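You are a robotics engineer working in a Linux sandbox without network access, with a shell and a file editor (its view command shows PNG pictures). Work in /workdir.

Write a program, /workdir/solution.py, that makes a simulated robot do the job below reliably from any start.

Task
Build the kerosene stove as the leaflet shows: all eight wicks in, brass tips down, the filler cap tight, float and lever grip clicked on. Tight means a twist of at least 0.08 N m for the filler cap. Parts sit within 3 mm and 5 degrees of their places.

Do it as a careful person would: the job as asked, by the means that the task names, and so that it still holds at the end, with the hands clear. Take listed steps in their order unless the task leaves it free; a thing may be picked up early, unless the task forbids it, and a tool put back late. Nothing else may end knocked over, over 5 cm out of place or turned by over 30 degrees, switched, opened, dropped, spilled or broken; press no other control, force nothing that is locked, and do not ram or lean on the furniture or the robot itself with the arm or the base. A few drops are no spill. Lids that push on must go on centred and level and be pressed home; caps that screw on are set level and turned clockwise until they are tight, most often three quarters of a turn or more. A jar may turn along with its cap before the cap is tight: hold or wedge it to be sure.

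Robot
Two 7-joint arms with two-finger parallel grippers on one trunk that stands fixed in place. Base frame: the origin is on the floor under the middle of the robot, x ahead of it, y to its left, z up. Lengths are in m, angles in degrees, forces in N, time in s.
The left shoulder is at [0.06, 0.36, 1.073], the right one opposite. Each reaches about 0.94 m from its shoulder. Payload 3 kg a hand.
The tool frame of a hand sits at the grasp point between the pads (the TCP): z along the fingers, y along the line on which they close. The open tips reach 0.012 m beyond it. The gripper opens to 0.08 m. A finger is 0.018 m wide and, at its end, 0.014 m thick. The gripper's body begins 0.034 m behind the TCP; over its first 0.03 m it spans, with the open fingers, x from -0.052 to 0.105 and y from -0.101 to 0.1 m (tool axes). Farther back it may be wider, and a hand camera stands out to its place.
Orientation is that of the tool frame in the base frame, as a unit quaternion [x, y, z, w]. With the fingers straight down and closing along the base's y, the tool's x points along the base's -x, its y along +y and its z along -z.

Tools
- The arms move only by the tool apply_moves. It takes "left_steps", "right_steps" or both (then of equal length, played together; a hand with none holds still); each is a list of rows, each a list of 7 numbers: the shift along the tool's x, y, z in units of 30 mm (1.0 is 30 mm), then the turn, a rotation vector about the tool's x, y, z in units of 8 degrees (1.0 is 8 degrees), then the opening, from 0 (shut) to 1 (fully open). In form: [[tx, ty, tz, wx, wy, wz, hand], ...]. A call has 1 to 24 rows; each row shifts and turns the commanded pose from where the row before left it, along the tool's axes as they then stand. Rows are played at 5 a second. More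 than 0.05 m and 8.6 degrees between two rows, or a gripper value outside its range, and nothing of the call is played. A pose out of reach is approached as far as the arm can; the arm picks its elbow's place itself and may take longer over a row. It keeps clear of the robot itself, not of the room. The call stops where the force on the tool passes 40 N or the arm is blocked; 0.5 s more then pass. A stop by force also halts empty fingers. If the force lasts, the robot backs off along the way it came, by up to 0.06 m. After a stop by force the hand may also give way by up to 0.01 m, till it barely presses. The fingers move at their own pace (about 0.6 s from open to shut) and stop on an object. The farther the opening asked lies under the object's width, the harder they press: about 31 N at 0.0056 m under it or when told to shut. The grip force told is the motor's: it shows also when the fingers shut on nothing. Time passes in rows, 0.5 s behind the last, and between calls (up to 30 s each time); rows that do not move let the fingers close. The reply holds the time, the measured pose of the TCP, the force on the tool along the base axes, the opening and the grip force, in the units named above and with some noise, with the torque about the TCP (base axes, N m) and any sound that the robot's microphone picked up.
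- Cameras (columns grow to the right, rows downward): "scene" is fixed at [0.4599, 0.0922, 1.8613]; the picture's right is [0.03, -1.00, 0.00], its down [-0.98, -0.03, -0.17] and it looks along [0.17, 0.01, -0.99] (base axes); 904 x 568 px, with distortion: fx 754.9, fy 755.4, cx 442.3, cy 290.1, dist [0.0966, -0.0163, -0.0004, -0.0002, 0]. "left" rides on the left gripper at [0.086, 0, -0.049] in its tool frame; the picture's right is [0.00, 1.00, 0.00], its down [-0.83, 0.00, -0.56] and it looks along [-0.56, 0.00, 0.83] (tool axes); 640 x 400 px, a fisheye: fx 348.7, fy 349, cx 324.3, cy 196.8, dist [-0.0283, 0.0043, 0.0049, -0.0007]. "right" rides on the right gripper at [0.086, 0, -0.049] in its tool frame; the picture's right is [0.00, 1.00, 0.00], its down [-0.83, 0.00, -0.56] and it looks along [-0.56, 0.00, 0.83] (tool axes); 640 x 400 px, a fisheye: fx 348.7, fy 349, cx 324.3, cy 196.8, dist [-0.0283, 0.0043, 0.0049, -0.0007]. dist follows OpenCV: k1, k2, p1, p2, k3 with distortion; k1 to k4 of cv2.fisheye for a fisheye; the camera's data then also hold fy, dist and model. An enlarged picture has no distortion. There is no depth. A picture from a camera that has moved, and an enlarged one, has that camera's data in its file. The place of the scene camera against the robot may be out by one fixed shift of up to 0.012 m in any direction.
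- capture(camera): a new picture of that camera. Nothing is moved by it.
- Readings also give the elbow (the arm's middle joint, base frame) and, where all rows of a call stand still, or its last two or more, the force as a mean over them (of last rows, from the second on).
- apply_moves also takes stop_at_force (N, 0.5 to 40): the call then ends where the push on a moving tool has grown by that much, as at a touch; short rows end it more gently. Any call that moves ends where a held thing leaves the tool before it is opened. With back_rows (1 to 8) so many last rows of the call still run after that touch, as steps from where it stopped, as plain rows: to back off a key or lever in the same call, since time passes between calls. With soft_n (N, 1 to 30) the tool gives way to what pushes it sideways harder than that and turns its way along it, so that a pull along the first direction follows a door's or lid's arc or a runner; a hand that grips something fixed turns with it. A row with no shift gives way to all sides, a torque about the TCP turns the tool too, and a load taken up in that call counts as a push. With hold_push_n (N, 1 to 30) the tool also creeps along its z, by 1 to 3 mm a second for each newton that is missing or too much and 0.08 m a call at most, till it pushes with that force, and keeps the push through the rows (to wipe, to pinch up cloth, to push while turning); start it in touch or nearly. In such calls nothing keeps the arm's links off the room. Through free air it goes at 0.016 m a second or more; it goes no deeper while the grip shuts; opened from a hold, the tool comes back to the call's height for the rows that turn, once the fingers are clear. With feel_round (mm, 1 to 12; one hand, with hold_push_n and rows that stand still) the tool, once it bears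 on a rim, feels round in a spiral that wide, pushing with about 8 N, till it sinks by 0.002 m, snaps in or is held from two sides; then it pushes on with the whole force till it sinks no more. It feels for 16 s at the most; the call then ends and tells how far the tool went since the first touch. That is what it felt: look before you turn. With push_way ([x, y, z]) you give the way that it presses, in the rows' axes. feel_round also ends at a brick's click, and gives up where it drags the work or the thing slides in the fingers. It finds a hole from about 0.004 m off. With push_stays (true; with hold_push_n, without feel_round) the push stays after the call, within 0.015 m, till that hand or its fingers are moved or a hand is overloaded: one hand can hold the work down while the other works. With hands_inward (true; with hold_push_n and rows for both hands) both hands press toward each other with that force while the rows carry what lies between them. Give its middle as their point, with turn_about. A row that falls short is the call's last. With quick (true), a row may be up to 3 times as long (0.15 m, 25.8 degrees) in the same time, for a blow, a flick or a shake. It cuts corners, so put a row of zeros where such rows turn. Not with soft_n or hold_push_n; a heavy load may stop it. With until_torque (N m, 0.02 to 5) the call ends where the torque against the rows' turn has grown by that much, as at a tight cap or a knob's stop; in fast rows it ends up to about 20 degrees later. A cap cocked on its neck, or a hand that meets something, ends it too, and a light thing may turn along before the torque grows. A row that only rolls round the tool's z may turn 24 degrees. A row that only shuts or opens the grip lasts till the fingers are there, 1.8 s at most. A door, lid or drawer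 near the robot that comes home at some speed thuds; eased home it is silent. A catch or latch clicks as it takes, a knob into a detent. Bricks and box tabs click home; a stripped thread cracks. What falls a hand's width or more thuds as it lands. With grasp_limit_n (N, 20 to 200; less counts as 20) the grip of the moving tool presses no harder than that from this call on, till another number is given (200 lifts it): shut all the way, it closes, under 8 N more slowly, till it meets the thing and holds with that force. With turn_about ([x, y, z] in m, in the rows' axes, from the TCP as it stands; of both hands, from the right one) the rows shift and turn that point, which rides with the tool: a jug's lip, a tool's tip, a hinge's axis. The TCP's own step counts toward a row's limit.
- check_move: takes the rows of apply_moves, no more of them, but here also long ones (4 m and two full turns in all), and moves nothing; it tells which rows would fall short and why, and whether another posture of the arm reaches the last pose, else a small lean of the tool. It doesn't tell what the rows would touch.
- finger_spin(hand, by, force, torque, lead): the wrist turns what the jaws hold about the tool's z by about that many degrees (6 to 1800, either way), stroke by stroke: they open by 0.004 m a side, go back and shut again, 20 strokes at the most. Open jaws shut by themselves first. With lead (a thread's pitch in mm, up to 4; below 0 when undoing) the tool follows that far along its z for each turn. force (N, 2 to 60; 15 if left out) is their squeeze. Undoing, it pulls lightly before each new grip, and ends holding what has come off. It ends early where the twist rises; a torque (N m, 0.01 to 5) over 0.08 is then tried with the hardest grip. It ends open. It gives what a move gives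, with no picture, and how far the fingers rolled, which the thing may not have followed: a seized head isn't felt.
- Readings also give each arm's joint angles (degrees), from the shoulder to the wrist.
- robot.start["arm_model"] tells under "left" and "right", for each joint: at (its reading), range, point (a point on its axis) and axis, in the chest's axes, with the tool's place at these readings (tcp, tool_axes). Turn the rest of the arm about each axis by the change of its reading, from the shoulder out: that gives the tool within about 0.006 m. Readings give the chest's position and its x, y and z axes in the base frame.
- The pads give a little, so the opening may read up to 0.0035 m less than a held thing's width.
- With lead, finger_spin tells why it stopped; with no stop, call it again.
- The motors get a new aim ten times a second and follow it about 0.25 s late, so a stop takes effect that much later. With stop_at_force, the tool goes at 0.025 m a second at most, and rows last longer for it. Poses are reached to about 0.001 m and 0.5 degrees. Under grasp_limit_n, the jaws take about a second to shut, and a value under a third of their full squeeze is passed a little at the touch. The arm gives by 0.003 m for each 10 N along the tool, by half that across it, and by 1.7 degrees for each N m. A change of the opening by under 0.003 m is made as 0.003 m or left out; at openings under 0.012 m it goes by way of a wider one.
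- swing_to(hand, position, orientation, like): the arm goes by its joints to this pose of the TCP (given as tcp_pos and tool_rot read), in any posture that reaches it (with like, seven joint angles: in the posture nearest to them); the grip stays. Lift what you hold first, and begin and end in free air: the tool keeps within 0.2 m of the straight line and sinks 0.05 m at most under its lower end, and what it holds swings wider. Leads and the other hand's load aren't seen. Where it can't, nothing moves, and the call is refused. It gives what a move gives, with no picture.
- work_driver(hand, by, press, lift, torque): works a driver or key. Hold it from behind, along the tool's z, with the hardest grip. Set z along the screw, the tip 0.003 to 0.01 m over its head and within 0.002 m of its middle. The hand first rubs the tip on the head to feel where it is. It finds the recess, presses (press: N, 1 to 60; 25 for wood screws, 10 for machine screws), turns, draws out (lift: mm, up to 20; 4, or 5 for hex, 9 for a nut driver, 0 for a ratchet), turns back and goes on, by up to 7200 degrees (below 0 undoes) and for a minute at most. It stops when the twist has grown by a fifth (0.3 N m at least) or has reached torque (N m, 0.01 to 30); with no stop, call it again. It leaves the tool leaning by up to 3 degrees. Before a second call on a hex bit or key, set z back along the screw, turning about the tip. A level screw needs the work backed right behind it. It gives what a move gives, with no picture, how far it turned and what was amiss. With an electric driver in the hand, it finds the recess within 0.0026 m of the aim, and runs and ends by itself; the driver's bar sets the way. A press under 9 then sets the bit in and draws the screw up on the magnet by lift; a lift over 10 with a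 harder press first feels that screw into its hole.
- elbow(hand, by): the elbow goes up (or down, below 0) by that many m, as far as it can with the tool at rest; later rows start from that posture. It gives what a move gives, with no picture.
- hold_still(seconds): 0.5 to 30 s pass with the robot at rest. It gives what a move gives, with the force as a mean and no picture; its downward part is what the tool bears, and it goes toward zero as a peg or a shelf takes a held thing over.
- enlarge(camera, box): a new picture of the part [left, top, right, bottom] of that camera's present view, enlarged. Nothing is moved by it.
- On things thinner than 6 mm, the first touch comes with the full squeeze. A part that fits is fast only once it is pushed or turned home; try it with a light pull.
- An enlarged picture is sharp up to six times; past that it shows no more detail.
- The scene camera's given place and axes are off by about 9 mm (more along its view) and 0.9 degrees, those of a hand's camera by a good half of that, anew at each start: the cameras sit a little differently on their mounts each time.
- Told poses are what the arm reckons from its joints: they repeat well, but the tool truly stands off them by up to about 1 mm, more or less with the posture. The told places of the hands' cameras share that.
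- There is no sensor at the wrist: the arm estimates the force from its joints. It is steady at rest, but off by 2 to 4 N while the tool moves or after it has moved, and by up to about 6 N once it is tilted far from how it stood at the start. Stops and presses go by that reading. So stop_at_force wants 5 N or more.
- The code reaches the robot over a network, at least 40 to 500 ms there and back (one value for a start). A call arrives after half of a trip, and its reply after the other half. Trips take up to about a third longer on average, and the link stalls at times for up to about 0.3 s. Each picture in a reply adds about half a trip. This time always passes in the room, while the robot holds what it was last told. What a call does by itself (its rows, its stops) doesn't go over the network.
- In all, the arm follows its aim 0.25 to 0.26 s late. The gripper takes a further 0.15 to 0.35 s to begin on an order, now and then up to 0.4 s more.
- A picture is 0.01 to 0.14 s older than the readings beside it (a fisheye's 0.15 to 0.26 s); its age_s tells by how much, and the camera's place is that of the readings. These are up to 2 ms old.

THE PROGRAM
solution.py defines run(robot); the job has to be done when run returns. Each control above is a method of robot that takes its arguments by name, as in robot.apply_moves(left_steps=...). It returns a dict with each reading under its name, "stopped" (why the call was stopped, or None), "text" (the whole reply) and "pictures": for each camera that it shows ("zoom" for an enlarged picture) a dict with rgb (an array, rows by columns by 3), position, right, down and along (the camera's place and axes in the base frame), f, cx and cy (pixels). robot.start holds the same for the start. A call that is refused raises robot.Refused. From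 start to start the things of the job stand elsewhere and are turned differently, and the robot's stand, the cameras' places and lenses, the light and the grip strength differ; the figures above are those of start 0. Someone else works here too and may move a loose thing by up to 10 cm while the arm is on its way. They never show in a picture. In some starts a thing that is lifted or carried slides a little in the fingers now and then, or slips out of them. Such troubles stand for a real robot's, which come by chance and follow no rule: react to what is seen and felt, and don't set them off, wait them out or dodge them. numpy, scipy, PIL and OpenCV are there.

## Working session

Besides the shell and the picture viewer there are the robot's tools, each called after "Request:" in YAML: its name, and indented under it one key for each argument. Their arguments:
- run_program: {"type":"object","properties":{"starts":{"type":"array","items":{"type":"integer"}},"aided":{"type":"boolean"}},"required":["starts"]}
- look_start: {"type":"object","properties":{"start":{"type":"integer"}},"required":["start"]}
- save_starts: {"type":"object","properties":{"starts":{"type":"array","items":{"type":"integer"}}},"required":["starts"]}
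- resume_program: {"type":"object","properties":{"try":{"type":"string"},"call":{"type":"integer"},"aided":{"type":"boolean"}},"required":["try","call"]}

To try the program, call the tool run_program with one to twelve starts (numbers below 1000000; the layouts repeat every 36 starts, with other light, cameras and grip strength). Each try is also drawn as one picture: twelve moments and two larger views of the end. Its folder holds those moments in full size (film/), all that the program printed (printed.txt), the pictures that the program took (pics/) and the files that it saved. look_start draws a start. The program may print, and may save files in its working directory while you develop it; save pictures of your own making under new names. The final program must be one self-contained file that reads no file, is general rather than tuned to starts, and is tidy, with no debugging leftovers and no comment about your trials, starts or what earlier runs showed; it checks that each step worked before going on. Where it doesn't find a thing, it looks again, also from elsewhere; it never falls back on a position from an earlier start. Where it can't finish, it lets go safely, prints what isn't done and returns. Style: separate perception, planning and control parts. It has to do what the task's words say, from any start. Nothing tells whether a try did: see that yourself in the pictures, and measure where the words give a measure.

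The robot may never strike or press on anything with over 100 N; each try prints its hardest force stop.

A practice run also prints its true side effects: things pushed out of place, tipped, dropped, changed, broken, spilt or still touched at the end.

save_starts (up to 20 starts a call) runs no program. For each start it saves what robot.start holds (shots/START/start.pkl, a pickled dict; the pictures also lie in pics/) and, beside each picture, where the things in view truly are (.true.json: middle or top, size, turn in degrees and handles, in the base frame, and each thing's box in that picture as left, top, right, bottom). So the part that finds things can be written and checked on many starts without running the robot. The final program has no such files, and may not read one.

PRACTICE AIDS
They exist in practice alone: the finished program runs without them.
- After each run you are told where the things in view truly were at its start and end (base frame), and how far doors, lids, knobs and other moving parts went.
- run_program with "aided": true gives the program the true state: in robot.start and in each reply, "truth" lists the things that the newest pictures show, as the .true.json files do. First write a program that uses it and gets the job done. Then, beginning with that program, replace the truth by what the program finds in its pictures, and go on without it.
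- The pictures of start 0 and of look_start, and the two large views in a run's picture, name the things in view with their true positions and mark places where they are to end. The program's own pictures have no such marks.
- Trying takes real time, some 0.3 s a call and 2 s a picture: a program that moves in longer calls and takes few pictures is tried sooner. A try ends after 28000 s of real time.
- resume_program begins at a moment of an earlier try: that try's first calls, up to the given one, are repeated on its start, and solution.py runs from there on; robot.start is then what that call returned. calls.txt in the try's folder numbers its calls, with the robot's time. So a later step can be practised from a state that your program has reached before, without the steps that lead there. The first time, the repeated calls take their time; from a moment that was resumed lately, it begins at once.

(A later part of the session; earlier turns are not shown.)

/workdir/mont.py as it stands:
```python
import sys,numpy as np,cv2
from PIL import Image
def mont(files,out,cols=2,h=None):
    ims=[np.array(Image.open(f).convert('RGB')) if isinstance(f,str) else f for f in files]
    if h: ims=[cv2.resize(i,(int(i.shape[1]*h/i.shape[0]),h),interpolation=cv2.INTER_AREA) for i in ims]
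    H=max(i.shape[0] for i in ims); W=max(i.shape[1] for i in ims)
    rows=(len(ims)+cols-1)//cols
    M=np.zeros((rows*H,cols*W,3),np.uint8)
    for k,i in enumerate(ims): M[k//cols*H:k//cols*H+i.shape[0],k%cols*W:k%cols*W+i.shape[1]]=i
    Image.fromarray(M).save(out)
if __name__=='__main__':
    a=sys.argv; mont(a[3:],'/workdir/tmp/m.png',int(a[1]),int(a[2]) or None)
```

```bash
cd /workdir && cat src/f_planner.py src/g_control.py
```

```text
Option = namedtuple("Option", "cost arm pose joints index")
Transfer = namedtuple("Transfer", "cost arm part source pick grasp target final", defaults=[False])
Shove = namedtuple("Shove", "cost arm part start move width")
TILTS = {side * tilt for side in (1, -1) for tilt in (0, 10, 20, 27, 34, 40, 44, 48, 54, 62, 70, 80, 90)}
HEADROOM, PUSH_GAP = 0.06, 4 * MM
HAND_SKIN = np.vstack([PALM.skin(12 * MM), WRIST.skin(14 * MM)])


def rest_pose(hand):
    """Out of the other arm's way, with the camera turned toward the middle of the table."""
    side = 1 if hand == "left" else -1
    return shift(0.44, 0.46 * side, 1.09) @ hand_down(180 - 60 * side, -28)


def grasps(part, tilt, low, upright):
    """Poses of the tool in a part's frame, with the fingers `tilt` degrees off its axis.

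    Unless the part is upright they close along its y."""
    kind = part.kind
    spin, side = grid(np.arange(0, 360, 10) if upright else (0, 180), (1, -1) if kind.wall else (1,))
    if kind.sides:
        between = np.abs((spin + 90 * side) % 120 - 60) <= 30
        spin, side = spin[between], side[between]
    height = low * MM + PAD_HALF * np.abs(polar(1, tilt)).sum()
    return turn("z", spin) @ shift(0, side * kind.wall * MM, height) @ hand_down(0, tilt) @ shift(z=-PAD_MIDDLE)


def pushes(skin, way, width, side):
    """Poses of the tool just behind a thing that is to be pushed toward the heading `way`, and their costs.

    It is pushed by the finger on that `side`, or by both where that is 0."""
    rolls = side * np.array([0, 10, 20, 28]) if side else (-24, -16, -8, 0, 8, 16, 24)
    face, tilt, roll, height = grid((0, 90, 180, 270), (-20, -10, 0, 12, 24, 36, 42, 48), rolls, (0.1, 0.45))
    turns, ahead = hand_down(face, tilt) @ turn("x", roll), carry(turn("z", -way), skin)
    tips = np.vstack([block.skin(4 * MM) for block in fingers(width).solids[::4] if side * block.pose[1, 3] >= 0])
    tips = carry(turns, tips)
    z = ahead[:, 2].min() + np.maximum(height * np.ptp(ahead[:, 2]), 2 * MM) - tips[..., 2].min(1)
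    touching = tips[..., 2] + z[:, None] < ahead[:, 2].max()
    x = ahead[:, 0].min() - PUSH_GAP - np.where(touching, tips[..., 0], -1).max(1)
    y = (ahead[:, 1].min() + ahead[:, 1].max()) / 2 - (tips[..., 1] * touching).sum(1) / touching.sum(1)
    return turn("z", way) @ shift(x, y, z) @ turns, np.abs(tilt) / 40 + np.abs(roll) / 20 + 2 * height + 0.5 * abs(side)


def inside_mat(points, overhang=0):
    """How far inside the mat's edge points lie that are given in its frame."""
    return np.min(MAT.solids[0].half[:2] + [0, overhang] - np.abs(points[:, :2]), 1)


def as_source(part):
    """A part's pose as a stack of one, with its y level unless it is upright."""
    level = part.round and lean(part.pose) >= 10
    return (with_axis(part.pose[:3, 3], part.pose[:3, 2]) if level else part.pose)[None]


def seatings(part, seat):
    """The poses over its seat in which a part may be let go, and their costs."""
    drop, spin = grid(range(len(part.kind.drops)), np.arange(0, 360, 10 if part.round else 360 / part.kind.sides))
    return seat @ shift(z=np.array(part.kind.drops)[drop] * MM) @ turn("z", spin), 0.5 * drop


class Planner:
    """Chooses hands, grasps, viewpoints and routes that keep clear of everything in the scene."""

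    def __init__(self, scene, arms):
        self.scene, self.arms = scene, arms
        self.shunned = []
        self.resting = {a: a.kinematics.bones(a.kinematics.solve(rest_pose(a.hand)[None])[0])[0] for a in arms}

    def crowding(self, poses, width, thing=None, held=False, room=1 * MM):
        """The cost of standing at each pose for being near things: infinite where the hand would touch one.

        The fingers may touch `thing`; the rest of the hand only if the thing is held and so moves along."""
        costs, fingertips = np.zeros(len(poses)), fingers(width).skin(4 * MM)
        for skin, pillars, least, span, weight in (
                (HAND_SKIN, self.scene.pillars(thing if held else None), room + 3.5 * MM, 25 * MM, 3),
                (fingertips, self.scene.obstacles(thing), room, 7 * MM, 1.5),
                (fingertips, self.scene.ground(), 0.8 * room, 1 * MM, 0)):
            free = np.isfinite(costs)
            gaps = gaps_at(poses[free], skin, pillars, least, least + span)
            costs[free] += np.where(gaps >= least, weight * (1 - (gaps - least) / span) ** 2, np.inf)
        return costs

    def blocked(self, eyes, target, *ignored):
        """Which of the eyes have something between them and the target."""
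        lines = target + np.linspace(0.04, 0.7, 40)[:, None] * (eyes - target)[:, None]
        return clearance(lines, self.scene.obstacles(*ignored), MM) <= 0

    def cheapest(self, arm, poses, costs, joints=None, headroom=0.0):
        """The pose that suits an arm best, coming from the given joint angles, or None."""
        for shunned_arm, pose in self.shunned:
            alike = np.linalg.norm((poses - pose)[:, :3] * [0.1, 0.1, 0.1, 1], axis=(1, 2)) < 0.05
            costs = costs + 6 * alike * (shunned_arm is arm)
        usable = np.flatnonzero(np.isfinite(costs))
        if not len(usable):
            return None
        angles, strain = arm.kinematics.solve(poses[usable])
        if headroom:
            strain = np.maximum(strain, arm.kinematics.solve(raised(poses[usable], headroom))[1])
        bones = arm.kinematics.bones(angles)
        other = np.vstack([b for a, b in self.resting.items() if a is not arm])
        apart = np.linalg.norm(bones[:, :, None] - other, axis=3).min((1, 2))
        total = costs[usable] + strain + np.abs(angles - (arm.joints if joints is None else joints)).max(1) / 250
        total[(apart < 0.24) | (clearance(bones[:, :8], self.scene.pillars(), 0.1) < 0.08)] = np.inf
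        best = np.argmin(total)
        if not np.isfinite(total[best]):
            return None
        return Option(total[best], arm, poses[usable[best]], angles[best], usable[best])

    def viewpoint(self, target, distance, slant, arms=None, unlike=(), ignored=()):
        """A pose from which a camera sees the target `slant` degrees off the vertical, and not from the ways
        in `unlike`; None if no hand can."""
        yaw, tilt, aside = grid(np.arange(0, 360, 15), (34, 22, 10, -2, -14), (-18, -6, 6))
        options = []
        for arm in arms or self.arms:
            turned = hand_down(yaw, tilt) @ arm.lens
            sight = (turned @ turn("x", -aside))[:, :3, 2]
            poses = frame(turned[:, :3, :3], target - distance * sight) @ inverse(arm.lens)
            costs = self.crowding(poses, arm.width, room=15 * MM) + np.abs(angle_between(sight, -UP) - slant) / 12
            costs += 4 * self.blocked(target - distance * sight, target, *ignored) + np.abs(aside) / 40
            for way in unlike:
                costs += np.maximum(1.4 * slant - angle_between(sight, way), 0) / 10
            options.append(self.cheapest(arm, poses, costs))
        return best_of(options)

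    def picks(self, part, sources, tilt, low):
        """Poses of the tool for taking a part at each of the sources, with their costs and the source of each."""
        held = grasps(part, tilt, low, lean(sources[0]) < 10)
        poses = (sources[:, None] @ held).reshape(-1, 4, 4)
        width = (part.kind.width + part.kind.play[0]) * MM
        tips, lifted, sunk = fingers(width).skin(6 * MM), np.zeros(len(poses)), np.ones(len(poses), bool)
        for _ in range(16):
            sunk[sunk] = clearance(carry(poses[sunk], tips), self.scene.ground(), 2 * MM) < 1.2 * MM
            if not sunk.any():
                break
            poses[sunk], lifted[sunk] = raised(poses[sunk], 0.5 * MM), lifted[sunk] + 0.5
        costs = lifted / 4 + self.crowding(poses, width, part)
        return poses, np.where(angle_between(poses[:, :3, 2], -UP) < 65, costs, np.inf), np.arange(len(poses)) // len(held)

    def can_take(self, part):
        return any(np.isfinite(self.picks(part, as_source(part), tilt, low)[1]).any()
                   for tilt in TILTS for low in part.kind.lows)

    def placing(self, arm, part, grasp, targets, costs, joints=None):
        """The best pose of the tool for setting down a part that it holds so, at one of the targets; or None."""
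        poses, width = targets @ grasp, (part.kind.width + part.kind.play[1]) * MM
        return self.cheapest(arm, poses, costs + self.crowding(poses, width, part, held=True), joints, HEADROOM)

    def transfer(self, part, sources, targets, costs):
        """The best way of taking a part from one of the sources to one of the targets, or None."""
        best = None
        for base, tilt, low in sorted((abs(t) / 25 + k, t, low) for t in TILTS for k, low in enumerate(part.kind.lows)):
            if best and best.cost < base + 1.5:
                break
            arms = self.arms
            if len(sources) > 1:
                arms = [a for a in arms if self.placing(a, part, grasps(part, tilt, low, True)[0], targets, costs)]
            if not arms:
                continue
            poses, pick_costs, source = self.picks(part, sources, tilt, low)
            for arm in arms:
                pick = self.cheapest(arm, poses, base + pick_costs, headroom=HEADROOM)
                if pick and not (best and best.cost < pick.cost):
                    start = sources[source[pick.index]]
                    grasp = inverse(start) @ pick.pose
                    put = self.placing(arm, part, grasp, targets, costs, pick.joints)
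                    if put:
                        best = best_of([best, Transfer(pick.cost + put.cost, arm, part, start, pick.pose, grasp,
                                                       targets[put.index])])
        return best

    def free_spots(self, part, margin):
        """Points on the mat where a part has that margin all round, and how much room each has."""
        spots = np.stack(grid(np.arange(-0.15, 0.151, 0.01), np.arange(-0.465, 0.466, 0.015), [0]), 1)
        overhang = 0.08 if part.kind.sides else 0      # three legs stand firm across the mat's end
        spots = carry(self.scene.mat.pose, spots[inside_mat(spots, overhang) > max(0.5 * part.shape.radius, 0.03)])
        room = clearance(spots[:, None], self.scene.obstacles(part), 0.15)
        for other in self.scene.things(part):
            room = np.minimum(room, np.linalg.norm((spots - other.middle)[:, :2], axis=1) - other.shape.radius)
        free = room > (part.shape.radius if lean(part.pose) < 60 else part.shape.size) + margin
        return spots[free], room[free]

    def resting_places(self, part):
        """Poses in which a part can be laid down in the open, on its side if it lies so now."""
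        spots, room = self.free_spots(part, 15 * MM)
        chosen = []
        for spot in spots[np.argsort(0.05 * np.linalg.norm(spots - self.scene.tank.pose[:3, 3], axis=1) - room)]:
            if all(np.linalg.norm(spot - other) > 0.045 for other in chosen):
                chosen.append(spot)
        lying = turn("y", lean(part.pose)) if lean(part.pose) > 60 else np.eye(4)
        lying = shift(*-carry(lying, part.shape.middle)[:2], -carry(lying, part.shape.skin())[:, 2].min()) @ lying
        yaws = turn("z", np.arange(0, 360, 20) if lean(lying) > 10 else [0])
        return (frame(position=np.reshape(chosen[:16], (-1, 1, 3))) @ yaws @ lying).reshape(-1, 4, 4)

    def toward_seat(self, part):
        """The transfer of a part to its seat, or else to a place from which it can get there; or None."""
        seats = seatings(part, self.scene.seat(part))
        direct = self.transfer(part, as_source(part), *seats)
        if (not direct or direct.cost > 9) and self.can_take(part):
            places = self.resting_places(part)
            for _ in range(3):
                onward = self.transfer(part, places, *seats) if len(places) else None
                if onward is None or direct and direct.cost < onward.cost + 2:
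                    break
                spins = turn("z", np.arange(0, 360, 10) if lean(onward.source) < 10 else [0])
                first = self.transfer(part, as_source(part), raised(onward.source, 1 * MM) @ spins, 0)
                if first:
                    return first
                places = places[np.abs(places - onward.source).max((1, 2)) > 0.06]
        return direct and direct._replace(final=True)

    def out_of_the_way(self, other, busy):
        """The transfer of a standing part to a spot farther from the busy points, or None."""
        spots, room = self.free_spots(other, 12 * MM)
        now, *apart = np.linalg.norm((np.vstack([other.middle, spots])[:, None] - busy)[..., :2], axis=2).min(1)
        gain = np.minimum(apart, 0.3) + 0.3 * np.minimum(room - other.shape.radius, 0.05)
        best = [k for k in np.argsort(-gain)[:8] if apart[k] > now + 0.02]
        if not best:
            return None
        targets = frame(position=spots[best, None] + 1.5 * MM * UP) @ turn("z", np.arange(0, 360, 30))
        return self.transfer(other, as_source(other), targets.reshape(-1, 4, 4), np.repeat(-40 * (gain[best] - gain.max()), 12))

    def openness(self, part, points):
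        """How much room there is for the hand's body round each point."""
        radius, angle = grid((0.02, 0.045, 0.07, 0.1), np.arange(0, 360, 20))
        around = points[:, None] * [1, 1, 0] + np.stack([*polar(radius, angle), self.scene.floor + 0.04 + 0 * angle], 1)
        return (clearance(around[..., None, :], self.scene.obstacles(part), 0.02) / 0.02 * (0.13 - radius)).sum(1)

    def shove(self, part):
        """A push with a fingertip that takes a part into more open space, or None."""
        skin, obstacles = carry(part.pose, part.shape.skin(4 * MM)), self.scene.obstacles(part)
        ways, lengths = grid(np.arange(0, 360, 15), (0.02, 0.035, 0.05, 0.07))
        moves = np.stack([*polar(lengths, ways), 0 * ways], 1)
        swept = clearance(skin + np.linspace(0.2, 1, 7)[:, None, None, None] * moves[:, None], obstacles, 2 * MM).min(0)
        inside = inside_mat(carry(inverse(self.scene.mat.pose), part.middle + moves))
        gain = self.openness(part, part.middle + moves) - self.openness(part, part.middle[None])
        usable = (swept >= clearance(skin, obstacles, 2 * MM) - 0.3 * MM) & (inside > part.shape.size) & (gain > 0.05)
        best = None
        for k in np.flatnonzero(usable)[np.argsort(-gain[usable])]:
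            if best and best.cost < 2.5 - 3 * gain[k]:
                break
            for width, side in ((FULL_WIDTH, 1), (FULL_WIDTH, -1), (6 * MM, 0)):
                poses, costs = pushes(skin, ways[k], width, side)
                for share in (0, 1, 0.5, 0.25, 0.75):
                    free = np.isfinite(costs)
                    moved = frame(position=share * (moves[k] + PUSH_GAP * unit(moves[k]))) @ poses[free]
                    costs[free] += self.crowding(moved, width, part if share else None, held=share > 0) / 5
                for arm in self.arms:
                    push = self.cheapest(arm, poses, costs - 3 * gain[k], headroom=HEADROOM)
                    best = best_of([best, push and Shove(push.cost, arm, part, push.pose, moves[k], width)])
        return best

    def next_move(self, part):
        """The next transfer or shove that gets a part nearer to its seat, if need be by clearing the way; or None."""
        move = self.toward_seat(part)
        if move:
            return move
        busy = np.array([part.middle, self.scene.seat(part)[:3, 3]])
        gaps = {other: np.linalg.norm((other.middle - busy)[:, :2], axis=1).min() - other.shape.radius
                for other in self.scene.things(part, self.scene.tank, self.scene.rack)
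                if not other.fitted and other.shape is not WICK and lean(other.pose) < 10}
        near = [other for other in sorted(gaps, key=gaps.get)[:3] if gaps[other] < 0.13]
        clearings = [move for move in (self.out_of_the_way(other, busy) for other in near) if move]

        def opens(clearing, plan):
            stood, clearing.part.pose = clearing.part.pose, clearing.target
            possible = plan(part)
            clearing.part.pose = stood
            return possible

        move = next((c for c in clearings if opens(c, self.toward_seat)), None)
        if not move and part.pose[2, 3] < self.scene.floor + 0.03 and (part.small or lean(part.pose) > 60):
            move = self.shove(part) or next((c for c in clearings if opens(c, self.shove)), None)
        return move or next(iter(clearings), None)

    def poke(self, part, top):
        """The pose in which the tip of the shut fingers bears on the middle of a part's top; or None."""
        yaw, tilt = grid(np.arange(0, 360, 15), (0, 10, -10, 20, -20, 30, -30, 40))
        poses = frame(position=top) @ hand_down(yaw, tilt) @ shift(PAD_HALF * np.sign(tilt), 0, -TIP)
        costs = self.crowding(poses, 0, part) + np.abs(tilt) / 20
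        return best_of([self.cheapest(arm, poses, costs, headroom=HEADROOM) for arm in self.arms])

    def stroke(self, part):
        """The longest clockwise turn for which a hand can hold a part on its seat: the pose to begin in, and the degrees."""
        kind, step, options = part.kind, 5, []
        seat = frame(position=self.scene.seat(part)[:3, 3] + THREAD_LENGTH * UP)
        for tilt in (0, 10, -10, 20, -20):
            poses = seat @ turn("z", np.arange(0, 360, step)) @ grasps(part, tilt, kind.lows[0], True)[0]
            free = np.isfinite(self.crowding(poses, (kind.width + kind.play[1]) * MM, part, room=0.7 * MM))
            for arm in self.arms:
                joints, strain = arm.kinematics.solve(poses)
                smooth = free & (strain < 2) & (np.abs(joints - np.roll(joints, 1, 0)).max(1) < 25)
                arcs = step * (np.cumprod([np.roll(smooth, k) for k in range(19)], 0).sum(0) - 1)
                option = self.cheapest(arm, poses, np.where(arcs >= 20, abs(tilt) / 5 - arcs / 10, np.inf), headroom=HEADROOM)
                options.append((option, arcs[option.index]) if option else None)
            if any(options):
                return min(filter(None, options), key=lambda entry: entry[0].cost)
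        return None, 0

    def hover(self, pose, points, pillars, gap):
        """The pose raised so far that the points, which ride on it, are `gap` clear of the pillars."""
        rises = np.arange(0.01, 0.25, 0.003)
        clear = clearance(carry(raised(pose, rises), points), pillars, 2 * gap) >= gap
        return raised(pose, rises[np.argmax(clear)])

    def route(self, arm, goal):
        """The ways up, across and down to a goal, as low as the things between allow; None if there are none."""
        start, kinematics = arm.pose, arm.kinematics
        if np.linalg.norm((goal - start)[:2, 3]) < 6 * MM and np.abs(goal - start)[:3, :3].max() < 0.06:
            return None, None, straight(start, goal)
        skin = [HAND_SKIN, fingers(arm.width).skin(6 * MM)]
        if arm.load:
            skin.append(carry(inverse(arm.grasp), arm.load.shape.skin(7 * MM)))
        skin, pillars = np.vstack(skin), self.scene.pillars(arm.load)
        for level in min(start[2, 3], goal[2, 3]) + np.arange(0, 0.42, 0.012):
            a, b = (raised(p, max(level - p[2, 3], 0)) for p in (start, goal))
            if clearance(carry(np.array([a, b]), skin), pillars, 0.03).min() < 0.018:
                continue
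            ends, strain = kinematics.solve(np.array([a, b]))
            curved = jointwise(kinematics, a, b, ends)
            spin = wrapped(np.diff(heading(curved(np.linspace(0, 1, 40)) @ turn("z", 90)))).sum()
            for way in (straight(a, b, spin), curved):
                poses = paced(way, 0.02)
                if (way is curved or kinematics.solve(poses)[1].max() < min(strain.max(), 3) + 0.5) \
                        and clearance(carry(poses, skin), pillars, 0.03).min() >= 0.017:
                    return straight(start, a), way, straight(b, goal)
        return None


def best_of(options):
    return min((o for o in options if o), key=lambda o: o.cost, default=None)


# ======================================================================================
# Control
# ======================================================================================

FAST, STEADY, SLOW = 0.048, 0.02, 0.009     # metres a row
CAP_SQUEEZE, FULL_SQUEEZE = 26, 200         # N; with the first the pads slip on the tight cap before the tank turns
TIGHT = 0.08                                # N m
MOST_SETBACKS = 4


class Setback(Exception):
    """A step did not work; the job takes stock and tries again."""


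class Replan(Exception):
    """A plan turned out not to fit; the job makes another."""


class Arm:
    """One arm with its gripper and camera, and its latest readings."""

    def __init__(self, robot, hand):
        self.robot, self.hand = robot, hand
        self.offset, self.mount = np.zeros(3), np.eye(4)
        self.load = self.grasp = None
        self.clicked = False
        self.read(robot.start)
        chest = frame(np.array(robot.start["chest axes"]).T, robot.start["chest position"])
        self.kinematics = Kinematics(robot.start["arm_model"][hand], chest, self.pose)
        self.fisheye = robot.start["pictures"][hand]
        self.lens = inverse(self.pose) @ camera_pose(self.fisheye)
        self.opening = self.width

    def read(self, reply):
        def value(name):
            return np.array(reply[f"{self.hand}_{name}"], float)
        self.pose = frame(Rotation.from_quat(value("tool_rot")).as_matrix(), value("tcp_pos") + self.offset)
        self.joints, self.width = value("joint angles"), float(value("gripper_width"))
        self.force, self.torque = value("wrist_force"), value("torque")
        self.stopped = reply["stopped"]
        self.clicked |= any(sound in str(reply.get("heard")) for sound in ("snap", "click"))
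        self.settled = False
        if self.load:
            self.load.pose = self.pose @ inverse(self.grasp)

    def rows(self, poses, start=None):
        poses = np.array([self.pose if start is None else start, *poses])
        steps = untwist(inverse(poses[:-1]) @ poses[1:]) / np.repeat([0.03, np.radians(8)], 3)
        return [[*map(float, step), float(np.clip(self.opening / FULL_WIDTH, 0, 1))] for step in steps]

    def can_follow(self, poses):
        reply = self.robot.check_move(**{self.hand + "_steps": self.rows(poses[::-(len(poses) // 24 + 1)][::-1])})
        return not any("fall short" in key for key in reply)

    def follow(self, poses, start=None, **options):
        """Moves the tool through the poses; False if it was stopped on the way."""
        rows = self.rows(poses, start)
        for first in range(0, len(rows), 24):
            self.read(self.robot.apply_moves(**{self.hand + "_steps": rows[first:first + 24]}, **options))
            if self.stopped:
                return False
        return True

    def glide(self, goal, pace=STEADY, **options):
        return self.follow(paced(straight(self.pose, goal), pace), **options)

    def swing(self, pose, joints):
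        self.read(self.robot.swing_to(hand=self.hand, position=pose[:3, 3].tolist(), like=joints.tolist(),
                                      orientation=Rotation.from_matrix(pose[:3, :3]).as_quat().tolist()))

    def set_jaws(self, opening, **options):
        self.opening = opening
        self.follow([self.pose], **options)

    def settle(self):
        if not self.settled:
            self.read(self.robot.hold_still(seconds=0.5))
            self.settled = True

    def look(self, target, radius):
        """A view of the ball of that radius about the target, or None if it lies outside the camera's picture."""
        self.settle()
        local = carry(inverse(self.pose @ self.lens @ self.mount), target)
        off_axis, (rows, columns) = np.arctan2(np.hypot(*local[:2]), local[2]), self.fisheye["rgb"].shape[:2]
        bent = off_axis * (1 + np.dot(self.fisheye["dist"], off_axis ** np.arange(2, 10, 2)))
        middle = np.array([self.fisheye["cx"], self.fisheye["cy"]]) + self.fisheye["f"] * bent * unit(local[:2])
        half = self.fisheye["f"] * np.arctan(radius / np.linalg.norm(local))
        box = np.clip([middle - half, middle + half], 0, [columns, rows]).round().astype(int)
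        if off_axis > 1.3 or np.any(box[1] - box[0] < max(0.7 * half, 12)):
            return None
        picture = self.robot.enlarge(camera=self.hand, box=box.ravel().tolist())["pictures"]["zoom"]
        return View(picture, self.pose, self.lens, self.mount, self.width)


class Mover:
    """Takes the arms from place to place, one at a time, while the other rests out of the way."""

    def __init__(self, arms, planner):
        self.arms, self.planner = arms, planner

    def rest(self, arm):
        """Takes an arm to its resting place and unwinds its joints there."""
        goal = rest_pose(arm.hand)
        if np.linalg.norm((arm.pose - goal)[:3, 3]) > 0.02:
            self.drive(arm, self.planner.route(arm, goal))
        joints = arm.kinematics.solve(goal[None])[0][0]
        if np.abs(arm.joints - joints).max() > 30:
            arm.swing(goal, joints)
        if not arm.load and arm.opening < FULL_WIDTH:
            arm.set_jaws(FULL_WIDTH)

    def travel(self, arm, goal, onward=None, opening=None):
        """Takes an arm to the goal, in a posture from which it also reaches the pose `onward`."""
        for other in self.arms:
            if other is not arm:
                self.rest(other)
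        beyond = [] if onward is None else [straight(goal, onward)]
        for _ in range(2):
            if opening is not None:
                arm.set_jaws(opening)
            route = self.planner.route(arm, goal)
            if route and arm.can_follow(np.vstack([paced(way, FAST) for way in (*route, *beyond) if way])):
                return self.drive(arm, route)
            self.rest(arm)
        self.planner.shunned.append((arm, goal if onward is None else onward))
        raise Replan(f"the {arm.hand} arm cannot get there")

    def drive(self, arm, route):
        if route is None:
            raise Setback(f"the {arm.hand} arm has no free way")
        for way, pace in zip(route, (STEADY, FAST, STEADY)):
            ends = way(np.array([0.0, 1.0])) if way else None
            if way and np.abs(ends[1] - ends[0]).max() > 1 * MM and not arm.follow(paced(way, pace), ends[0]):
                raise Setback(f"the {arm.hand} arm was stopped: {arm.stopped}")
```

```bash
cd /workdir && cat src/h_lookout.py src/z_dev.py; cat rep.py build.sh
```

```text
class Lookout:
    """Takes the cameras to where they see what is wanted, and keeps the scene up to date."""

    def __init__(self, scene, planner, mover):
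        self.scene, self.planner, self.mover, self.arms = scene, planner, mover, mover.arms

    def go_and_see(self, target, distance, slant, arms=None, unlike=(), ignored=()):
        """Brings a camera to bear on the target; gives its arm, or None if no hand gets there."""
        for _ in range(3):
            option = self.planner.viewpoint(target, distance, slant, arms, unlike, ignored)
            if option is None:
                break
            try:
                self.mover.travel(option.arm, option.pose)
                return option.arm
            except Replan:
                continue
        return None

    def find_tank(self):
        """Looks down on the table from one place after another till the tank shows."""
        for arm, y in zip(self.arms[::-1] * 2, (-0.05, 0.05, -0.3, 0.3)):
            self.mover.travel(arm, shift(0.47, y, 1.18) @ hand_down(180, 14))
            for middle in green_rings(arm.look(carry(arm.pose @ arm.lens, 0.45 * UP), 0.4)):
                view = arm.look(middle, 0.15)
                pose = view and find_tank(view)
                if pose is not None:
                    return pose
        raise Setback("the tank is not to be seen")

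    def calibrate(self, arm):
        """Finds out how an arm's camera sits, from the fingers and from the tank; gives the tank's pose."""
        arm.mount = np.eye(4)
        arm.set_jaws(FULL_WIDTH)
        centre, views, sightings, tcp = self.scene.tank.pose[:3, 3], [], [], None
        for slant in (35, 35, 5, 25, 40, 15):
            if self.go_and_see(centre + 0.1 * UP, 0.25, slant, [arm], [unit(centre + 0.1 * UP - v.eye) for v in views]):
                view = arm.look(centre + 0.06 * UP, 0.125)
                pose = fit_tank(view, self.scene.tank.pose)
                if score([view], TANK, pose) > 0.4:
                    views.append(view)
                    sightings.append(pose)
                if tcp is None:
                    tcp = find_tcp(arm.look(arm.pose[:3, 3], 0.07))
            if len(views) >= 3:
                mount, tank, miss = calibrate(arm.lens, views, sightings, tcp)
                DBG("calibrated", arm.hand, mount, tank, miss, tcp)
                if miss < 1.5 * MM:
                    arm.mount = mount
                    return tank
        raise Setback(f"the {arm.hand} camera gives no steady view of the tank")

    def get_bearings(self):
        """Finds the tank, and makes both arms and their cameras agree on where it is."""
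        scene = self.scene
        scene.tank.pose, scene.unseen = None, min(arm.pose[2, 3] for arm in self.arms) - 0.06
        scene.tank.pose = self.find_tank()
        scene.unseen = scene.floor + TALLEST
        scene.tank.pose = self.calibrate(self.arms[1])
        offset = (scene.tank.pose - self.calibrate(self.arms[0]))[:3, 3]
        if np.linalg.norm(offset) > 4 * MM:
            raise Setback("the arms disagree on where the tank is")
        self.arms[0].offset += offset

    def survey(self, slant):
        """Views of the whole mat from above."""
        views, centre = [], self.scene.tank.pose[:3, 3] + [-0.07, 0, 0]
        for y in (0.12, 0.36, -0.12, -0.36):
            arm = self.go_and_see(centre + [0, y, 0], 0.44, slant, [self.arms[int(y < 0)]], ignored=self.scene.things())
            if arm:
                views += [arm.look(centre + [0, y + aside, 0], 0.23) for aside in (-0.24, 0, 0.24) if abs(y + aside) < 0.4]
        return [view for view in views if view]

    def close_views(self, part, point):
        """Views of a thing from near by and from different sides."""
        views, distance = [], 0.16 + 1.6 * part.shape.size
        for slant in (42, 42, 30) if part.small else (30, 30):
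            arm = self.go_and_see(point, distance, slant, unlike=[unit(point - view.eye) for view in views], ignored=[part])
            view = arm and arm.look(point, 1.1 * part.shape.size + 0.016)
            if view:
                views.append(view)
        return views

    def inspect(self, part, point):
        """Finds how a small part lies that is near a point; False if it is not there."""
        scene, views = self.scene, self.close_views(part, point)
        poses = any_poses(views, part.shape, point, scene.floor, scene.bodies(part), 6)
        DBG("views", part.name, [v.index for v in views])
        return scene.choose(views, part, poses, 0.5)

    def find_again(self, part):
        """Looks how a part has come to lie that was set down or pushed."""
        if part.small:
            found = self.inspect(part, part.middle)
        else:
            found = self.scene.choose(self.close_views(part, part.middle), part, [part.pose], 0.45)
        if not found:
            raise Setback(f"the {part.name} is not where it was left")

    def take_stock(self):
        """Finds all that is loose on the table, as far as it is not where it was."""
        scene = self.scene
        loose = [scene.rack, *sorted((p for p in scene.parts if not p.fitted), key=lambda p: (len(p.kind.cues), -p.shape.radius))]
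        views = []
        for slant in (0, 25):
            scene.unseen = scene.floor + TALLEST
            views += self.survey(slant)
            if scene.score(views, scene.tank, scene.tank.pose) < 0.5 and not scene.find_tank_again(views):
                missing = [scene.tank.name]
                continue
            for thing in loose:
                DBG("  stock", thing.name, thing.pose is not None and scene.score(views, thing, thing.pose))
                if thing.pose is not None and scene.score(views, thing, thing.pose) < 0.42:
                    thing.pose = None
            for thing in (scene.mat, *loose):
                if thing.pose is None and not thing.small:
                    scene.find(views, thing)
            if all(thing.pose is not None for thing in (scene.mat, *loose) if not thing.small):
                scene.unseen = None
                for part in loose:
                    if part.pose is None:
                        any(self.inspect(part, spot) for spot in scene.spots(views, part))
            missing = [thing.name for thing in (scene.mat, *loose) if thing.pose is None]
            if not missing:
                return
        raise Setback("not to be seen: " + ", ".join(missing))

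    def confirm(self, arm, part):
        """Checks from over a part that it still lies as it did; gives the small move that it has made."""
        view = arm.look(part.middle, 1.15 * part.shape.size + 0.008)
        pose, value = self.scene.follow([view], part, 5) if view else (None, 0)
        DBG("confirm", part, pose, value)
        if value < 0.4:
            part.pose = None
            raise Setback(f"the {part.name} is no longer where it was")
        moved, before, part.pose = pose @ inverse(part.pose), part.middle, pose
        if np.linalg.norm(part.middle - before) > 2.5 * MM:
            raise Replan(f"the {part.name} has shifted")
        return moved

    def confirm_tank(self, arm, seat):
        """Checks from over a seat where the tank is."""
        scene = self.scene
        view = arm.look((seat[:3, 3] + scene.tank.middle) / 2, 0.11) or arm.look(seat[:3, 3], 0.11)
        pose, value = scene.follow([view], scene.tank, 8) if view else (None, 0)
        DBG("tank", scene.tank, pose, value)
        if value < 0.35:
            raise Setback("the tank is no longer where it was")
        scene.move_tank(pose)

    def both_views(self, arm, part, point, radius):
        """Views of a point near the tank from the working hand and from the resting one."""
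        other = self.arms[arm is self.arms[0]]
        views = [arm.look(point, radius)]
        wide = other.look(self.scene.tank.middle + 0.02 * UP, 0.13)
        near = other.look(point, radius)
        if wide and near:
            for view in (wide, near):
                view.hidden_by += [(fingers(arm.width), arm.pose), (PALM, arm.pose), (WRIST, arm.pose)]
            if self.scene.register(wide):
                near.pose[:3, 3] = wide.eye
                views.append(near)
        return [view for view in views if view]

    def check_load(self, arm):
        """Measures how the held part sits in the fingers."""
        part = arm.load
        views = self.both_views(arm, part, part.middle, 1.1 * part.shape.size + 0.008)
        pose, value = self.scene.in_hand(views, part, arm.pose)
        DBG("held", part, pose, value, len(views))
        if value < 0.35:
            raise Setback(f"the {part.name} is not in the fingers as it should be")
        part.pose, arm.grasp = pose, inverse(pose) @ arm.pose

    def check_seat(self, arm, part, highest):
        """Measures where a part has come to rest on its seat; gives its offset from that, and its lean."""
        seat = self.scene.seat(part)
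        self.confirm_tank(arm, seat)
        seat = self.scene.seat(part)
        views = self.both_views(arm, part, carry(seat, part.shape.middle) + highest / 2 * UP, 1.1 * part.shape.size + highest / 2)
        pose, value = self.scene.on_seat(views, part, highest)
        DBG("seat", part, pose, value, len(views))
        if value < 0.4:
            part.pose = None
            raise Setback(f"the {part.name} is not on its seat")
        part.pose = pose
        return part.middle - carry(seat, part.shape.middle), lean(pose)


# ---------------------------------------------------------------- development only
import os, pickle, time, json, builtins, traceback, sys
cv2.setNumThreads(1)
_LOG = sys.stdout if "OFFLINE" in globals() else open("log.txt", "w")
_REC = []
TRUTH = {}


def note(*a):
    builtins.print(*a, file=_LOG, flush=True)


def print(*a):
    note("##", *a)
    builtins.print(*a)


def six(p):
    return (untwist(p) * [1e3, 1e3, 1e3, 57.3, 57.3, 57.3]).round(1).tolist()


NAMES = {"wick": "stove wick", "float": "oil float"}


def vs_truth(part, pose):
    seen = TRUTH.get(NAMES.get(part.name, part.name))
    if not seen or pose is None:
        return ""
    m = carry(pose, part.shape.middle)
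    t = min(seen[max(seen)], key=lambda t: np.linalg.norm(m - t["centre"]))
    return f"[true{max(seen) - len(_REC) + 1}: err {((m - t['centre']) * 1e3).round(1).tolist()} tilt {t['tilt']} vs {lean(pose):.1f}]"


def tl(p):
    return f"{heading(p):.0f}/{np.degrees(np.arcsin(p[2, 0])):.0f}"


def DBG(*a):
    r = lambda v: np.round(v, 2).tolist()
    if isinstance(a[0], Thing):
        thing, scores, poses = a
        if thing.shape is not WICK or thing.pose is None:
            note("FOUND", thing.name, r(scores), [round(float(lean(p))) for p in poses], None if thing.pose is None else r(thing.middle * 1e3), vs_truth(thing, thing.pose))
    elif a[0] == "calibrated":
        note("CAL", a[1], six(a[2]), six(a[3]), r(a[4] * 1e3), a[5] is not None)
    elif a[0] in ("confirm", "tank", "held", "seat"):
        thing, pose, value = a[1:4]
        d = "" if pose is None else f"moved {np.round((carry(pose, thing.shape.middle) - thing.middle) * 1e3, 1).tolist()} by {angle_between(pose[:3, 2], thing.pose[:3, 2]):.1f} yaw {wrapped(heading(pose) - heading(thing.pose)):.1f}"
        note(a[0].upper(), thing.name, r(value), a[4:], d, vs_truth(thing, pose))
    elif a[0] == "move":
        m = a[2]
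        note("MOVE", a[1].name, m and (f"SHOVE {m.arm.hand} {m.cost:.1f} {r(m.move * 1e3)} {tl(m.start)} w{m.width}" if isinstance(m, Shove) else f"{m.part.name} {m.arm.hand} {m.cost:.1f} {tl(m.pick)}>{tl(m.target @ m.grasp)} final={m.final}"))
    else:
        note(a[0].upper(), *[r(v) if isinstance(v, (np.ndarray, float)) else v for v in a[1:]])


_JOB, _STATE = [], {}
_job_init = Job.__init__


def _init(self, robot):
    _job_init(self, robot)
    _JOB.append(self)


Job.__init__ = _init


def all_things(scene):
    return [scene.tank, scene.rack, scene.mat, *scene.parts]


def snapshot():
    if not _JOB:
        return None
    job = _JOB[-1]
    things = all_things(job.scene)
    return dict(things=[(None if t.pose is None else t.pose.copy(), t.fitted) for t in things], unseen=job.scene.unseen,
                arms=[(a.mount.copy(), a.offset.copy(), things.index(a.load) if a.load else None, a.grasp, a.lens, a.opening) for a in job.arms])


def restore(job, state):
    things = all_things(job.scene)
    for t, (pose, fitted) in zip(things, state["things"]):
        t.pose, t.fitted = pose, fitted
    job.scene.unseen = state["unseen"]
    for a, (mount, offset, load, grasp, lens, opening) in zip(job.arms, state["arms"]):
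        a.mount, a.offset, a.load, a.grasp, a.lens, a.opening = mount, offset, None if load is None else things[load], grasp, lens, opening


class Tap:
    def __init__(self, robot):
        self._r, self.start, self.Refused, self._t = robot, robot.start, robot.Refused, time.process_time()
        _REC.append(("start", {}, robot.start))

    def __getattr__(self, name):
        def call(**kw):
            cpu = time.process_time() - self._t
            try:
                r = getattr(self._r, name)(**kw)
            except self.Refused as e:
                note(len(_REC), name, "REFUSED", e)
                _REC.append((name, kw, "refused"))
                raise
            slim = dict(r)
            if r.get("pictures"):
                slim["pictures"] = {k: dict(p, rgb=cv2.imencode(".png", p["rgb"], [cv2.IMWRITE_PNG_COMPRESSION, 1])[1]) for k, p in r["pictures"].items()}
            _REC.append((name, kw, slim))
            _STATE[len(_REC) - 1] = snapshot()
            for t in r.get("truth") or []:
                TRUTH.setdefault(t["name"], {})[len(_REC)] = TRUTH.get(t["name"], {}).get(len(_REC), []) + [t]
            h = kw.get("hand") or kw.get("camera") or ("left" if "left_steps" in kw else "right")
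            opts = {k: v for k, v in kw.items() if not k.endswith("_steps") and k not in ("hand", "camera", "position", "orientation", "like", "seconds")}
            text = ""
            if name in ("apply_moves", "swing_to"):
                T = frame(Rotation.from_quat(r[h + "_tool_rot"]).as_matrix(), r[h + "_tcp_pos"])
                text = f"n{len(kw.get(h + '_steps', []))} t{r['t']} {r[h + '_tcp_pos']} yaw{heading(T):.0f} tilt{np.degrees(np.arcsin(T[2, 0])):.0f} q{np.round(r[h + '_joint angles']).astype(int).tolist()} F{r[h + '_wrist_force']} Tz{r[h + '_torque'][2]} w{r[h + '_gripper_width']}"
            if name == "check_move":
                text = str({k: v for k, v in r.items() if "short" in k})[:400]
            if name != "hold_still" and (name != "check_move" or len(text) > 2):
                note(" ", len(_REC) - 1, name[:5], h[0], opts or "", text, ("STOP " + r["stopped"][:150]) if r.get("stopped") else "", ("HEARD " + str(r["heard"])) if r.get("heard") else "", f"cpu{cpu:.1f}" if cpu > 1 else "")
            self._t = time.process_time()
            return r
        return call


_view_init = View.__init__


def _vinit(self, *a):
    _view_init(self, *a)
    self.index = len(_REC) - 1


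View.__init__ = _vinit
_run = run


def resumed(robot, name, call):
    rec = pickle.load(open(f"/workdir/runs/{name}/rec.pkl", "rb"))
    states = pickle.load(open(f"/workdir/runs/{name}/state.pkl", "rb"))
    now, robot.start = robot.start, rec[0][2]
    _REC[:] = rec[:call + 1]
    _STATE.update({k: v for k, v in states.items() if k <= call})
    job = Job(robot)
    restore(job, states[call])
    while "left_tcp_pos" not in rec[call][2]:
        call -= 1
    for a in job.arms:
        a.read(rec[call][2])
    return job


def stock_only(self):
    self.lookout.get_bearings()
    self.lookout.take_stock()


def run(robot):
    try:
        _run(Tap(robot))
    except Exception:
        note(traceback.format_exc())
        builtins.print(traceback.format_exc()[-700:])
    finally:
        pickle.dump(_REC, open("rec.pkl", "wb"))
        pickle.dump(_STATE, open("state.pkl", "wb"))
        builtins.print("cpu", round(time.process_time()))
"""Offline access to a run: R=Run('013_start16'); R.at(i) puts the job in its state at call i; R.view(i) is the picture of call i."""
import os; os.environ.setdefault('OMP_NUM_THREADS','1')
import pickle,glob,numpy as np,cv2,sys,types
from mont import mont
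g={'OFFLINE':1,'__name__':'sol'}
sys.modules['sol']=types.ModuleType('sol'); g=sys.modules['sol'].__dict__; g['OFFLINE']=1
exec(''.join(open(f).read() for f in sorted(glob.glob('/workdir/src/*.py'))),g)
globals().update({k:v for k,v in g.items() if not k.startswith('_') and k!='print'})
np.set_printoptions(precision=2,suppress=True,linewidth=160)
class Run:
    def __init__(s,name):
        s.dir=(glob.glob(f'/workdir/runs/{name}') or sorted(glob.glob(f'/workdir/runs/{name}*')))[0]
        s.rec=pickle.load(open(s.dir+'/rec.pkl','rb'))
        s.states=pickle.load(open(s.dir+'/state.pkl','rb')) if os.path.exists(s.dir+'/state.pkl') else {}
        s.start=s.rec[0][2]; s.job=Job(s); s.scene=s.job.scene; s.arms=s.job.arms; s.planner=s.job.planner
    def part(s,name,k=0): return [p for p in all_things(s.scene) if name in p.name][k]
    def read(s,i):
        while not (isinstance(s.rec[i][2],dict) and 'left_tcp_pos' in s.rec[i][2]): i-=1
        for a in s.arms: a.read(s.rec[i][2])
    def at(s,i):
        if i in s.states: restore(s.job,s.states[i])
        s.read(i)
    def picture(s,i):
        p=dict(s.rec[i][2]['pictures']['zoom']); p['rgb']=cv2.imdecode(p['rgb'],-1); return p
    def view(s,i):
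        a=s.arms[s.rec[i][1]['camera']=='right']; s.read(i)
        return View(s.picture(i),a.pose,a.lens,a.mount,a.width)
    def pics(s,a=0,b=10**6): return [i for i,r in enumerate(s.rec) if r[0]=='enlarge' and a<=i<=b and r[2]!='refused']
    def truth(s,name,upto=10**6):
        for r in s.rec[:upto+1][::-1]:
            ts=[t for t in (r[2].get('truth') or []) if name in t['name']] if isinstance(r[2],dict) else []
            if ts: return ts
def overlay(view,items,others=(),scale=1):
    im=cv2.resize(view.rgb,None,fx=scale,fy=scale,interpolation=cv2.INTER_CUBIC).copy()
    for shape,pose in items:
        P,T=visible_edges(view,shape,pose,others)
        for u in view.project(P):
            q=np.round((u+0.5)*scale-0.5).astype(int); im[q[1]:q[1]+2,q[0]:q[0]+2]=(0,255,255)
    return im
def show(ims,cols=3,h=None): mont(ims,'/workdir/tmp/m.png',cols,h)
def both(R,own,wide,near):
    """the views of Lookout.both_views"""
    V=[R.view(own)]; w,n=R.view(wide),R.view(near); arm=R.arms[R.rec[own][1]['camera']=='right']
    for v in (w,n): v.hidden_by += [(fingers(arm.width), arm.pose), (PALM, arm.pose), (WRIST, arm.pose)]
    ok=R.scene.register(w); n.pose[:3,3]=w.eye
    return V+[n] if ok else V
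#!/bin/bash
cd /workdir
if [ "$1" = dev ]; then cat src/[a-z]_*.py > solution.py; [ -n "$2" ] && printf "\n$2\n" >> solution.py
else cat src/[a-y]_*.py | python -c "
import sys,re
s=sys.stdin.read()
s=s.replace('\n\ndef DBG(*a):\n    pass\n','')
s=re.sub(r'(?m)^ *DBG\(.*\n','',s)
sys.stdout.write(s)" > solution.py; fi
python -m py_compile solution.py && wc -l solution.py
```

```bash
cd /workdir && grep -n -A24 'MOVE pot stand' runs/018_start16/log.txt | cut -c1-330 | head -60; echo ......; grep -n -A24 'MOVE pot stand' runs/018_start13/log.txt | cut -c1-330 | head -60; ls runs/018_start16 runs/018_start16/film
```

```text
917:MOVE pot stand pot stand left 0.5 60/0>91/-0 final=True
918-  852 apply r  n12 t1106.4 [0.4385, -0.4595, 1.0883] yaw-120 tilt-28 q[-5, -32, -19, 149, 21, 59, -92] F[-0.7, -0.9, 2.3] Tz-0.2 w0.024   cpu1.1
919-  853 apply r  n1 t1107.8 [0.4387, -0.4594, 1.0884] yaw-120 tilt-28 q[-5, -32, -19, 149, 21, 59, -92] F[-1.3, -0.6, 2.4] Tz-0.22 w0.0801   
920-  854 apply l  n1 t1109.3 [0.439, 0.4597, 1.09] yaw120 tilt-28 q[-43, -31, 15, 147, 39, 68, -107] F[1.1, 0.7, -0.5] Tz0.11 w0.0312   
921-  856 apply l  n10 t1112.1 [0.6508, 0.2988, 0.9186] yaw60 tilt0 q[-25, 22, 32, 117, -17, 46, -103] F[-2.1, 0.2, -0.2] Tz0.26 w0.0312   
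922-  858 enlar l {'box': [269, 0, 640, 400]}    
923-CONFIRM pot stand 0.81 () moved [-1.0, 0.7, 0.0] by 0.0 yaw -0.1 [true1: err [-0.4, 0.1, -0.7] tilt 0 vs 0.0]
924-  859 apply l {'stop_at_force': 12} n1 t1114.5 [0.6509, 0.2996, 0.9149] yaw59 tilt0 q[-25, 23, 32, 117, -17, 45, -103] F[-0.1, -0.6, 1.0] Tz0.31 w0.0312   
925-  860 apply l {'stop_at_force': 12} n3 t1115.7 [0.6497, 0.2999, 0.9046] yaw59 tilt-0 q[-25, 24, 32, 117, -18, 44, -103] F[-0.7, 0.2, 1.1] Tz0.27 w0.0312   
926-  861 apply l {'stop_at_force': 12} n5 t1117.5 [0.6508, 0.2993, 0.8791] yaw59 tilt0 q[-24, 26, 30, 117, -20, 41, -101] F[-0.8, -0.3, 0.5] Tz0.07 w0.0312   
927-  862 apply l {'stop_at_force': 12} n3 t1118.8 [0.6497, 0.2994, 0.8744] yaw59 tilt-0 q[-23, 27, 30, 117, -20, 41, -101] F[-0.3, 0.7, -0.2] Tz0.24 w0.0312   
928-  863 apply l  n1 t1119.8 [0.6498, 0.2993, 0.8746] yaw59 tilt-0 q[-23, 27, 30, 117, -20, 41, -101] F[-0.3, 0.5, 0.0] Tz0.25 w0.0154   
929-  864 apply l  n3 t1121.1 [0.6494, 0.3002, 0.8933] yaw59 tilt0 q[-24, 25, 31, 118, -19, 42, -102] F[-2.0, 1.0, -2.6] Tz-0.01 w0.0156   
930-  866 apply l  n10 t1124.1 [0.6504, 0.2992, 1.0604] yaw59 tilt0 q[-28, 10, 36, 110, -7, 62, -110] F[-2.2, 0.6, -3.6] Tz0.06 w0.0048   
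931-  867 apply l  n10 t1126.7 [0.613, -0.0845, 1.0598] yaw91 tilt0 q[13, 35, 35, 77, -20, 75, -40] F[-1.1, 0.9, -3.6] Tz0.07 w0.0046   
932-  868 apply l  n8 t1129.0 [0.6134, -0.0858, 0.9666] yaw91 tilt0 q[13, 40, 35, 84, -24, 64, -37] F[-1.7, 1.2, 2.3] Tz0.26 w0.0 STOP stopped in row 8 (left hand): the force on the tool passed its limit at 94 N (the readings are from after the stop); the commanded pose is now the mea  
933-## Taking stock: the left arm was stopped: stopped in row 8 (left hand): the force on the tool passed its limit at 94 N (the readings are from after the stop); the commanded pose is now the measured one
934-  869 apply l {'stop_at_force': 15} n3 t1130.3 [0.6132, -0.0854, 0.9788] yaw91 tilt0 q[12, 39, 35, 83, -23, 65, -38] F[-3.4, 0.3, -1.7] Tz0.19 w0.0   
935-  870 apply r {'stop_at_force': 15} n1 t1131.2 [0.4389, -0.4594, 1.0883] yaw-120 tilt-28 q[-4, -32, -19, 149, 21, 59, -92] F[-0.1, -0.6, 1.2] Tz-0.22 w0.0801   
936-  872 apply l  n6 t1133.3 [0.6256, 0.0249, 1.108] yaw90 tilt22 q[15, 31, 30, 72, -30, 96, -46] F[-1.8, -0.8, -4.1] Tz0.11 w0.0   
937-  874 enlar l {'box': [181, 186, 470, 400]}    
938-  875 enlar l {'box': [158, 0, 496, 334]}    
939-  876 enlar l {'box': [170, 0, 486, 141]}    
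940-  878 apply l  n9 t1137.9 [0.6383, 0.2711, 1.1092] yaw150 tilt22 q[-2, 20, 17, 84, -12, 97, -15] F[-1.5, -0.4, -3.3] Tz0.0 w0.0   
941-  880 enlar l {'box': [32, 103, 327, 398]}    
......
867:MOVE pot stand pot stand left 0.4 19/0>-31/-0 final=True
868-  819 apply r  n12 t1046.1 [0.4401, -0.4599, 1.0902] yaw-120 tilt-28 q[-17, -30, -8, 148, 27, 61, -97] F[0.5, 0.9, -1.8] Tz0.1 w0.024   cpu1.2
869-  820 apply r  n1 t1047.5 [0.4405, -0.4602, 1.09] yaw-120 tilt-28 q[-17, -30, -8, 148, 27, 61, -97] F[0.5, 0.0, -1.5] Tz0.13 w0.08   
870-  821 apply l  n1 t1048.9 [0.4385, 0.4592, 1.0898] yaw120 tilt-28 q[-25, -30, -1, 148, 31, 63, -100] F[-0.7, 2.0, -2.8] Tz-0.04 w0.0314   
871-  823 apply l  n15 t1052.5 [0.6589, 0.3828, 0.9195] yaw19 tilt-0 q[-12, 20, 10, 116, -5, 45, -160] F[-2.2, 0.4, -1.3] Tz0.12 w0.0314   
872-  825 enlar l {'box': [255, 0, 640, 394]}    
873-CONFIRM pot stand 0.86 () moved [-0.5, 0.5, 0.0] by 0.0 yaw 0.4 [true1: err [-0.5, 0.3, -0.6] tilt 0 vs 0.0]
874-  826 apply l {'stop_at_force': 12} n1 t1054.7 [0.6567, 0.3819, 0.9157] yaw19 tilt-0 q[-12, 20, 10, 116, -5, 44, -160] F[-1.3, 0.7, -1.5] Tz0.11 w0.0314   
875-  827 apply l {'stop_at_force': 12} n3 t1055.9 [0.6573, 0.382, 0.906] yaw19 tilt-0 q[-11, 21, 10, 117, -5, 43, -159] F[-0.4, -0.2, -0.1] Tz-0.08 w0.0314   
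876-  828 apply l {'stop_at_force': 12} n5 t1057.7 [0.6572, 0.3816, 0.8801] yaw19 tilt0 q[-11, 24, 9, 117, -6, 39, -159] F[1.8, 0.6, -0.4] Tz-0.01 w0.0314   
877-  829 apply l {'stop_at_force': 12} n3 t1058.8 [0.6572, 0.3816, 0.8741] yaw19 tilt0 q[-11, 24, 9, 117, -6, 39, -159] F[-0.1, 0.6, 0.3] Tz0.12 w0.0314   
878-  830 apply l  n1 t1060.2 [0.657, 0.3817, 0.8742] yaw19 tilt0 q[-11, 24, 9, 117, -6, 39, -159] F[-0.7, 0.8, 0.6] Tz0.16 w0.0154   
879-  831 apply l  n4 t1061.6 [0.6564, 0.3822, 0.8962] yaw19 tilt0 q[-12, 22, 10, 117, -6, 42, -159] F[-0.7, 2.1, -5.5] Tz-0.03 w0.0154   
880-  833 apply l  n11 t1063.9 [0.6569, 0.3826, 1.0114] yaw19 tilt0 q[-13, 12, 11, 113, -3, 56, -161] F[-1.2, -0.7, -1.5] Tz-0.15 w0.0 STOP stopped in row 7 (left hand): the held thing left the tool; the commanded pose is now the measured one  
881-## Taking stock: the left arm was stopped: stopped in row 7 (left hand): the held thing left the tool; the commanded pose is now the measured one
882-  834 apply l {'stop_at_force': 15} n1 t1064.6 [0.6571, 0.3827, 1.0113] yaw19 tilt0 q[-13, 12, 11, 112, -3, 56, -161] F[-1.4, -0.4, -1.2] Tz-0.07 w0.0   
883-  835 apply r {'stop_at_force': 15} n1 t1065.4 [0.4405, -0.4602, 1.09] yaw-120 tilt-28 q[-17, -30, -8, 148, 27, 61, -97] F[0.8, -0.4, -2.3] Tz0.25 w0.08   
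884-  837 apply l  n9 t1068.0 [0.5568, 0.0972, 1.1106] yaw-30 tilt22 q[4, -10, 23, 130, 8, 37, -188] F[-1.1, 3.0, -0.5] Tz-0.02 w0.0   
885-  839 enlar l {'box': [323, 0, 629, 226]}    
886-  840 enlar l {'box': [154, 0, 489, 326]}    
887-  841 enlar l {'box': [31, 99, 324, 392]}    
888-  843 apply l  n7 t1071.8 [0.5555, 0.3314, 1.1095] yaw-0 tilt22 q[-9, -21, 12, 142, 6, 37, -181] F[-1.8, 0.1, -1.9] Tz-0.03 w0.0   
889-  845 enlar l {'box': [343, 13, 640, 313]}    
890-  846 enlar l {'box': [152, 0, 487, 328]}    
891-  847 apply l  n18 t1077.5 [0.4391, 0.4597, 1.0916] yaw120 tilt-28 q[-33, -30, 7, 147, 35, 66, -103] F[-1.8, 0.4, -1.2] Tz0.06 w0.0   
runs/018_start16:
calls.txt
film
film.png
log.txt
pics
printed.txt
rec.pkl
solution.py
state.pkl

runs/018_start16/film:
00_0s.png
01_36s.png
02_69s.png
03_144s.png
04_218s.png
05_319s.png
06_443s.png
07_608s.png
08_834s.png
09_975s.png
10_1138s.png
11_1326s.png
```

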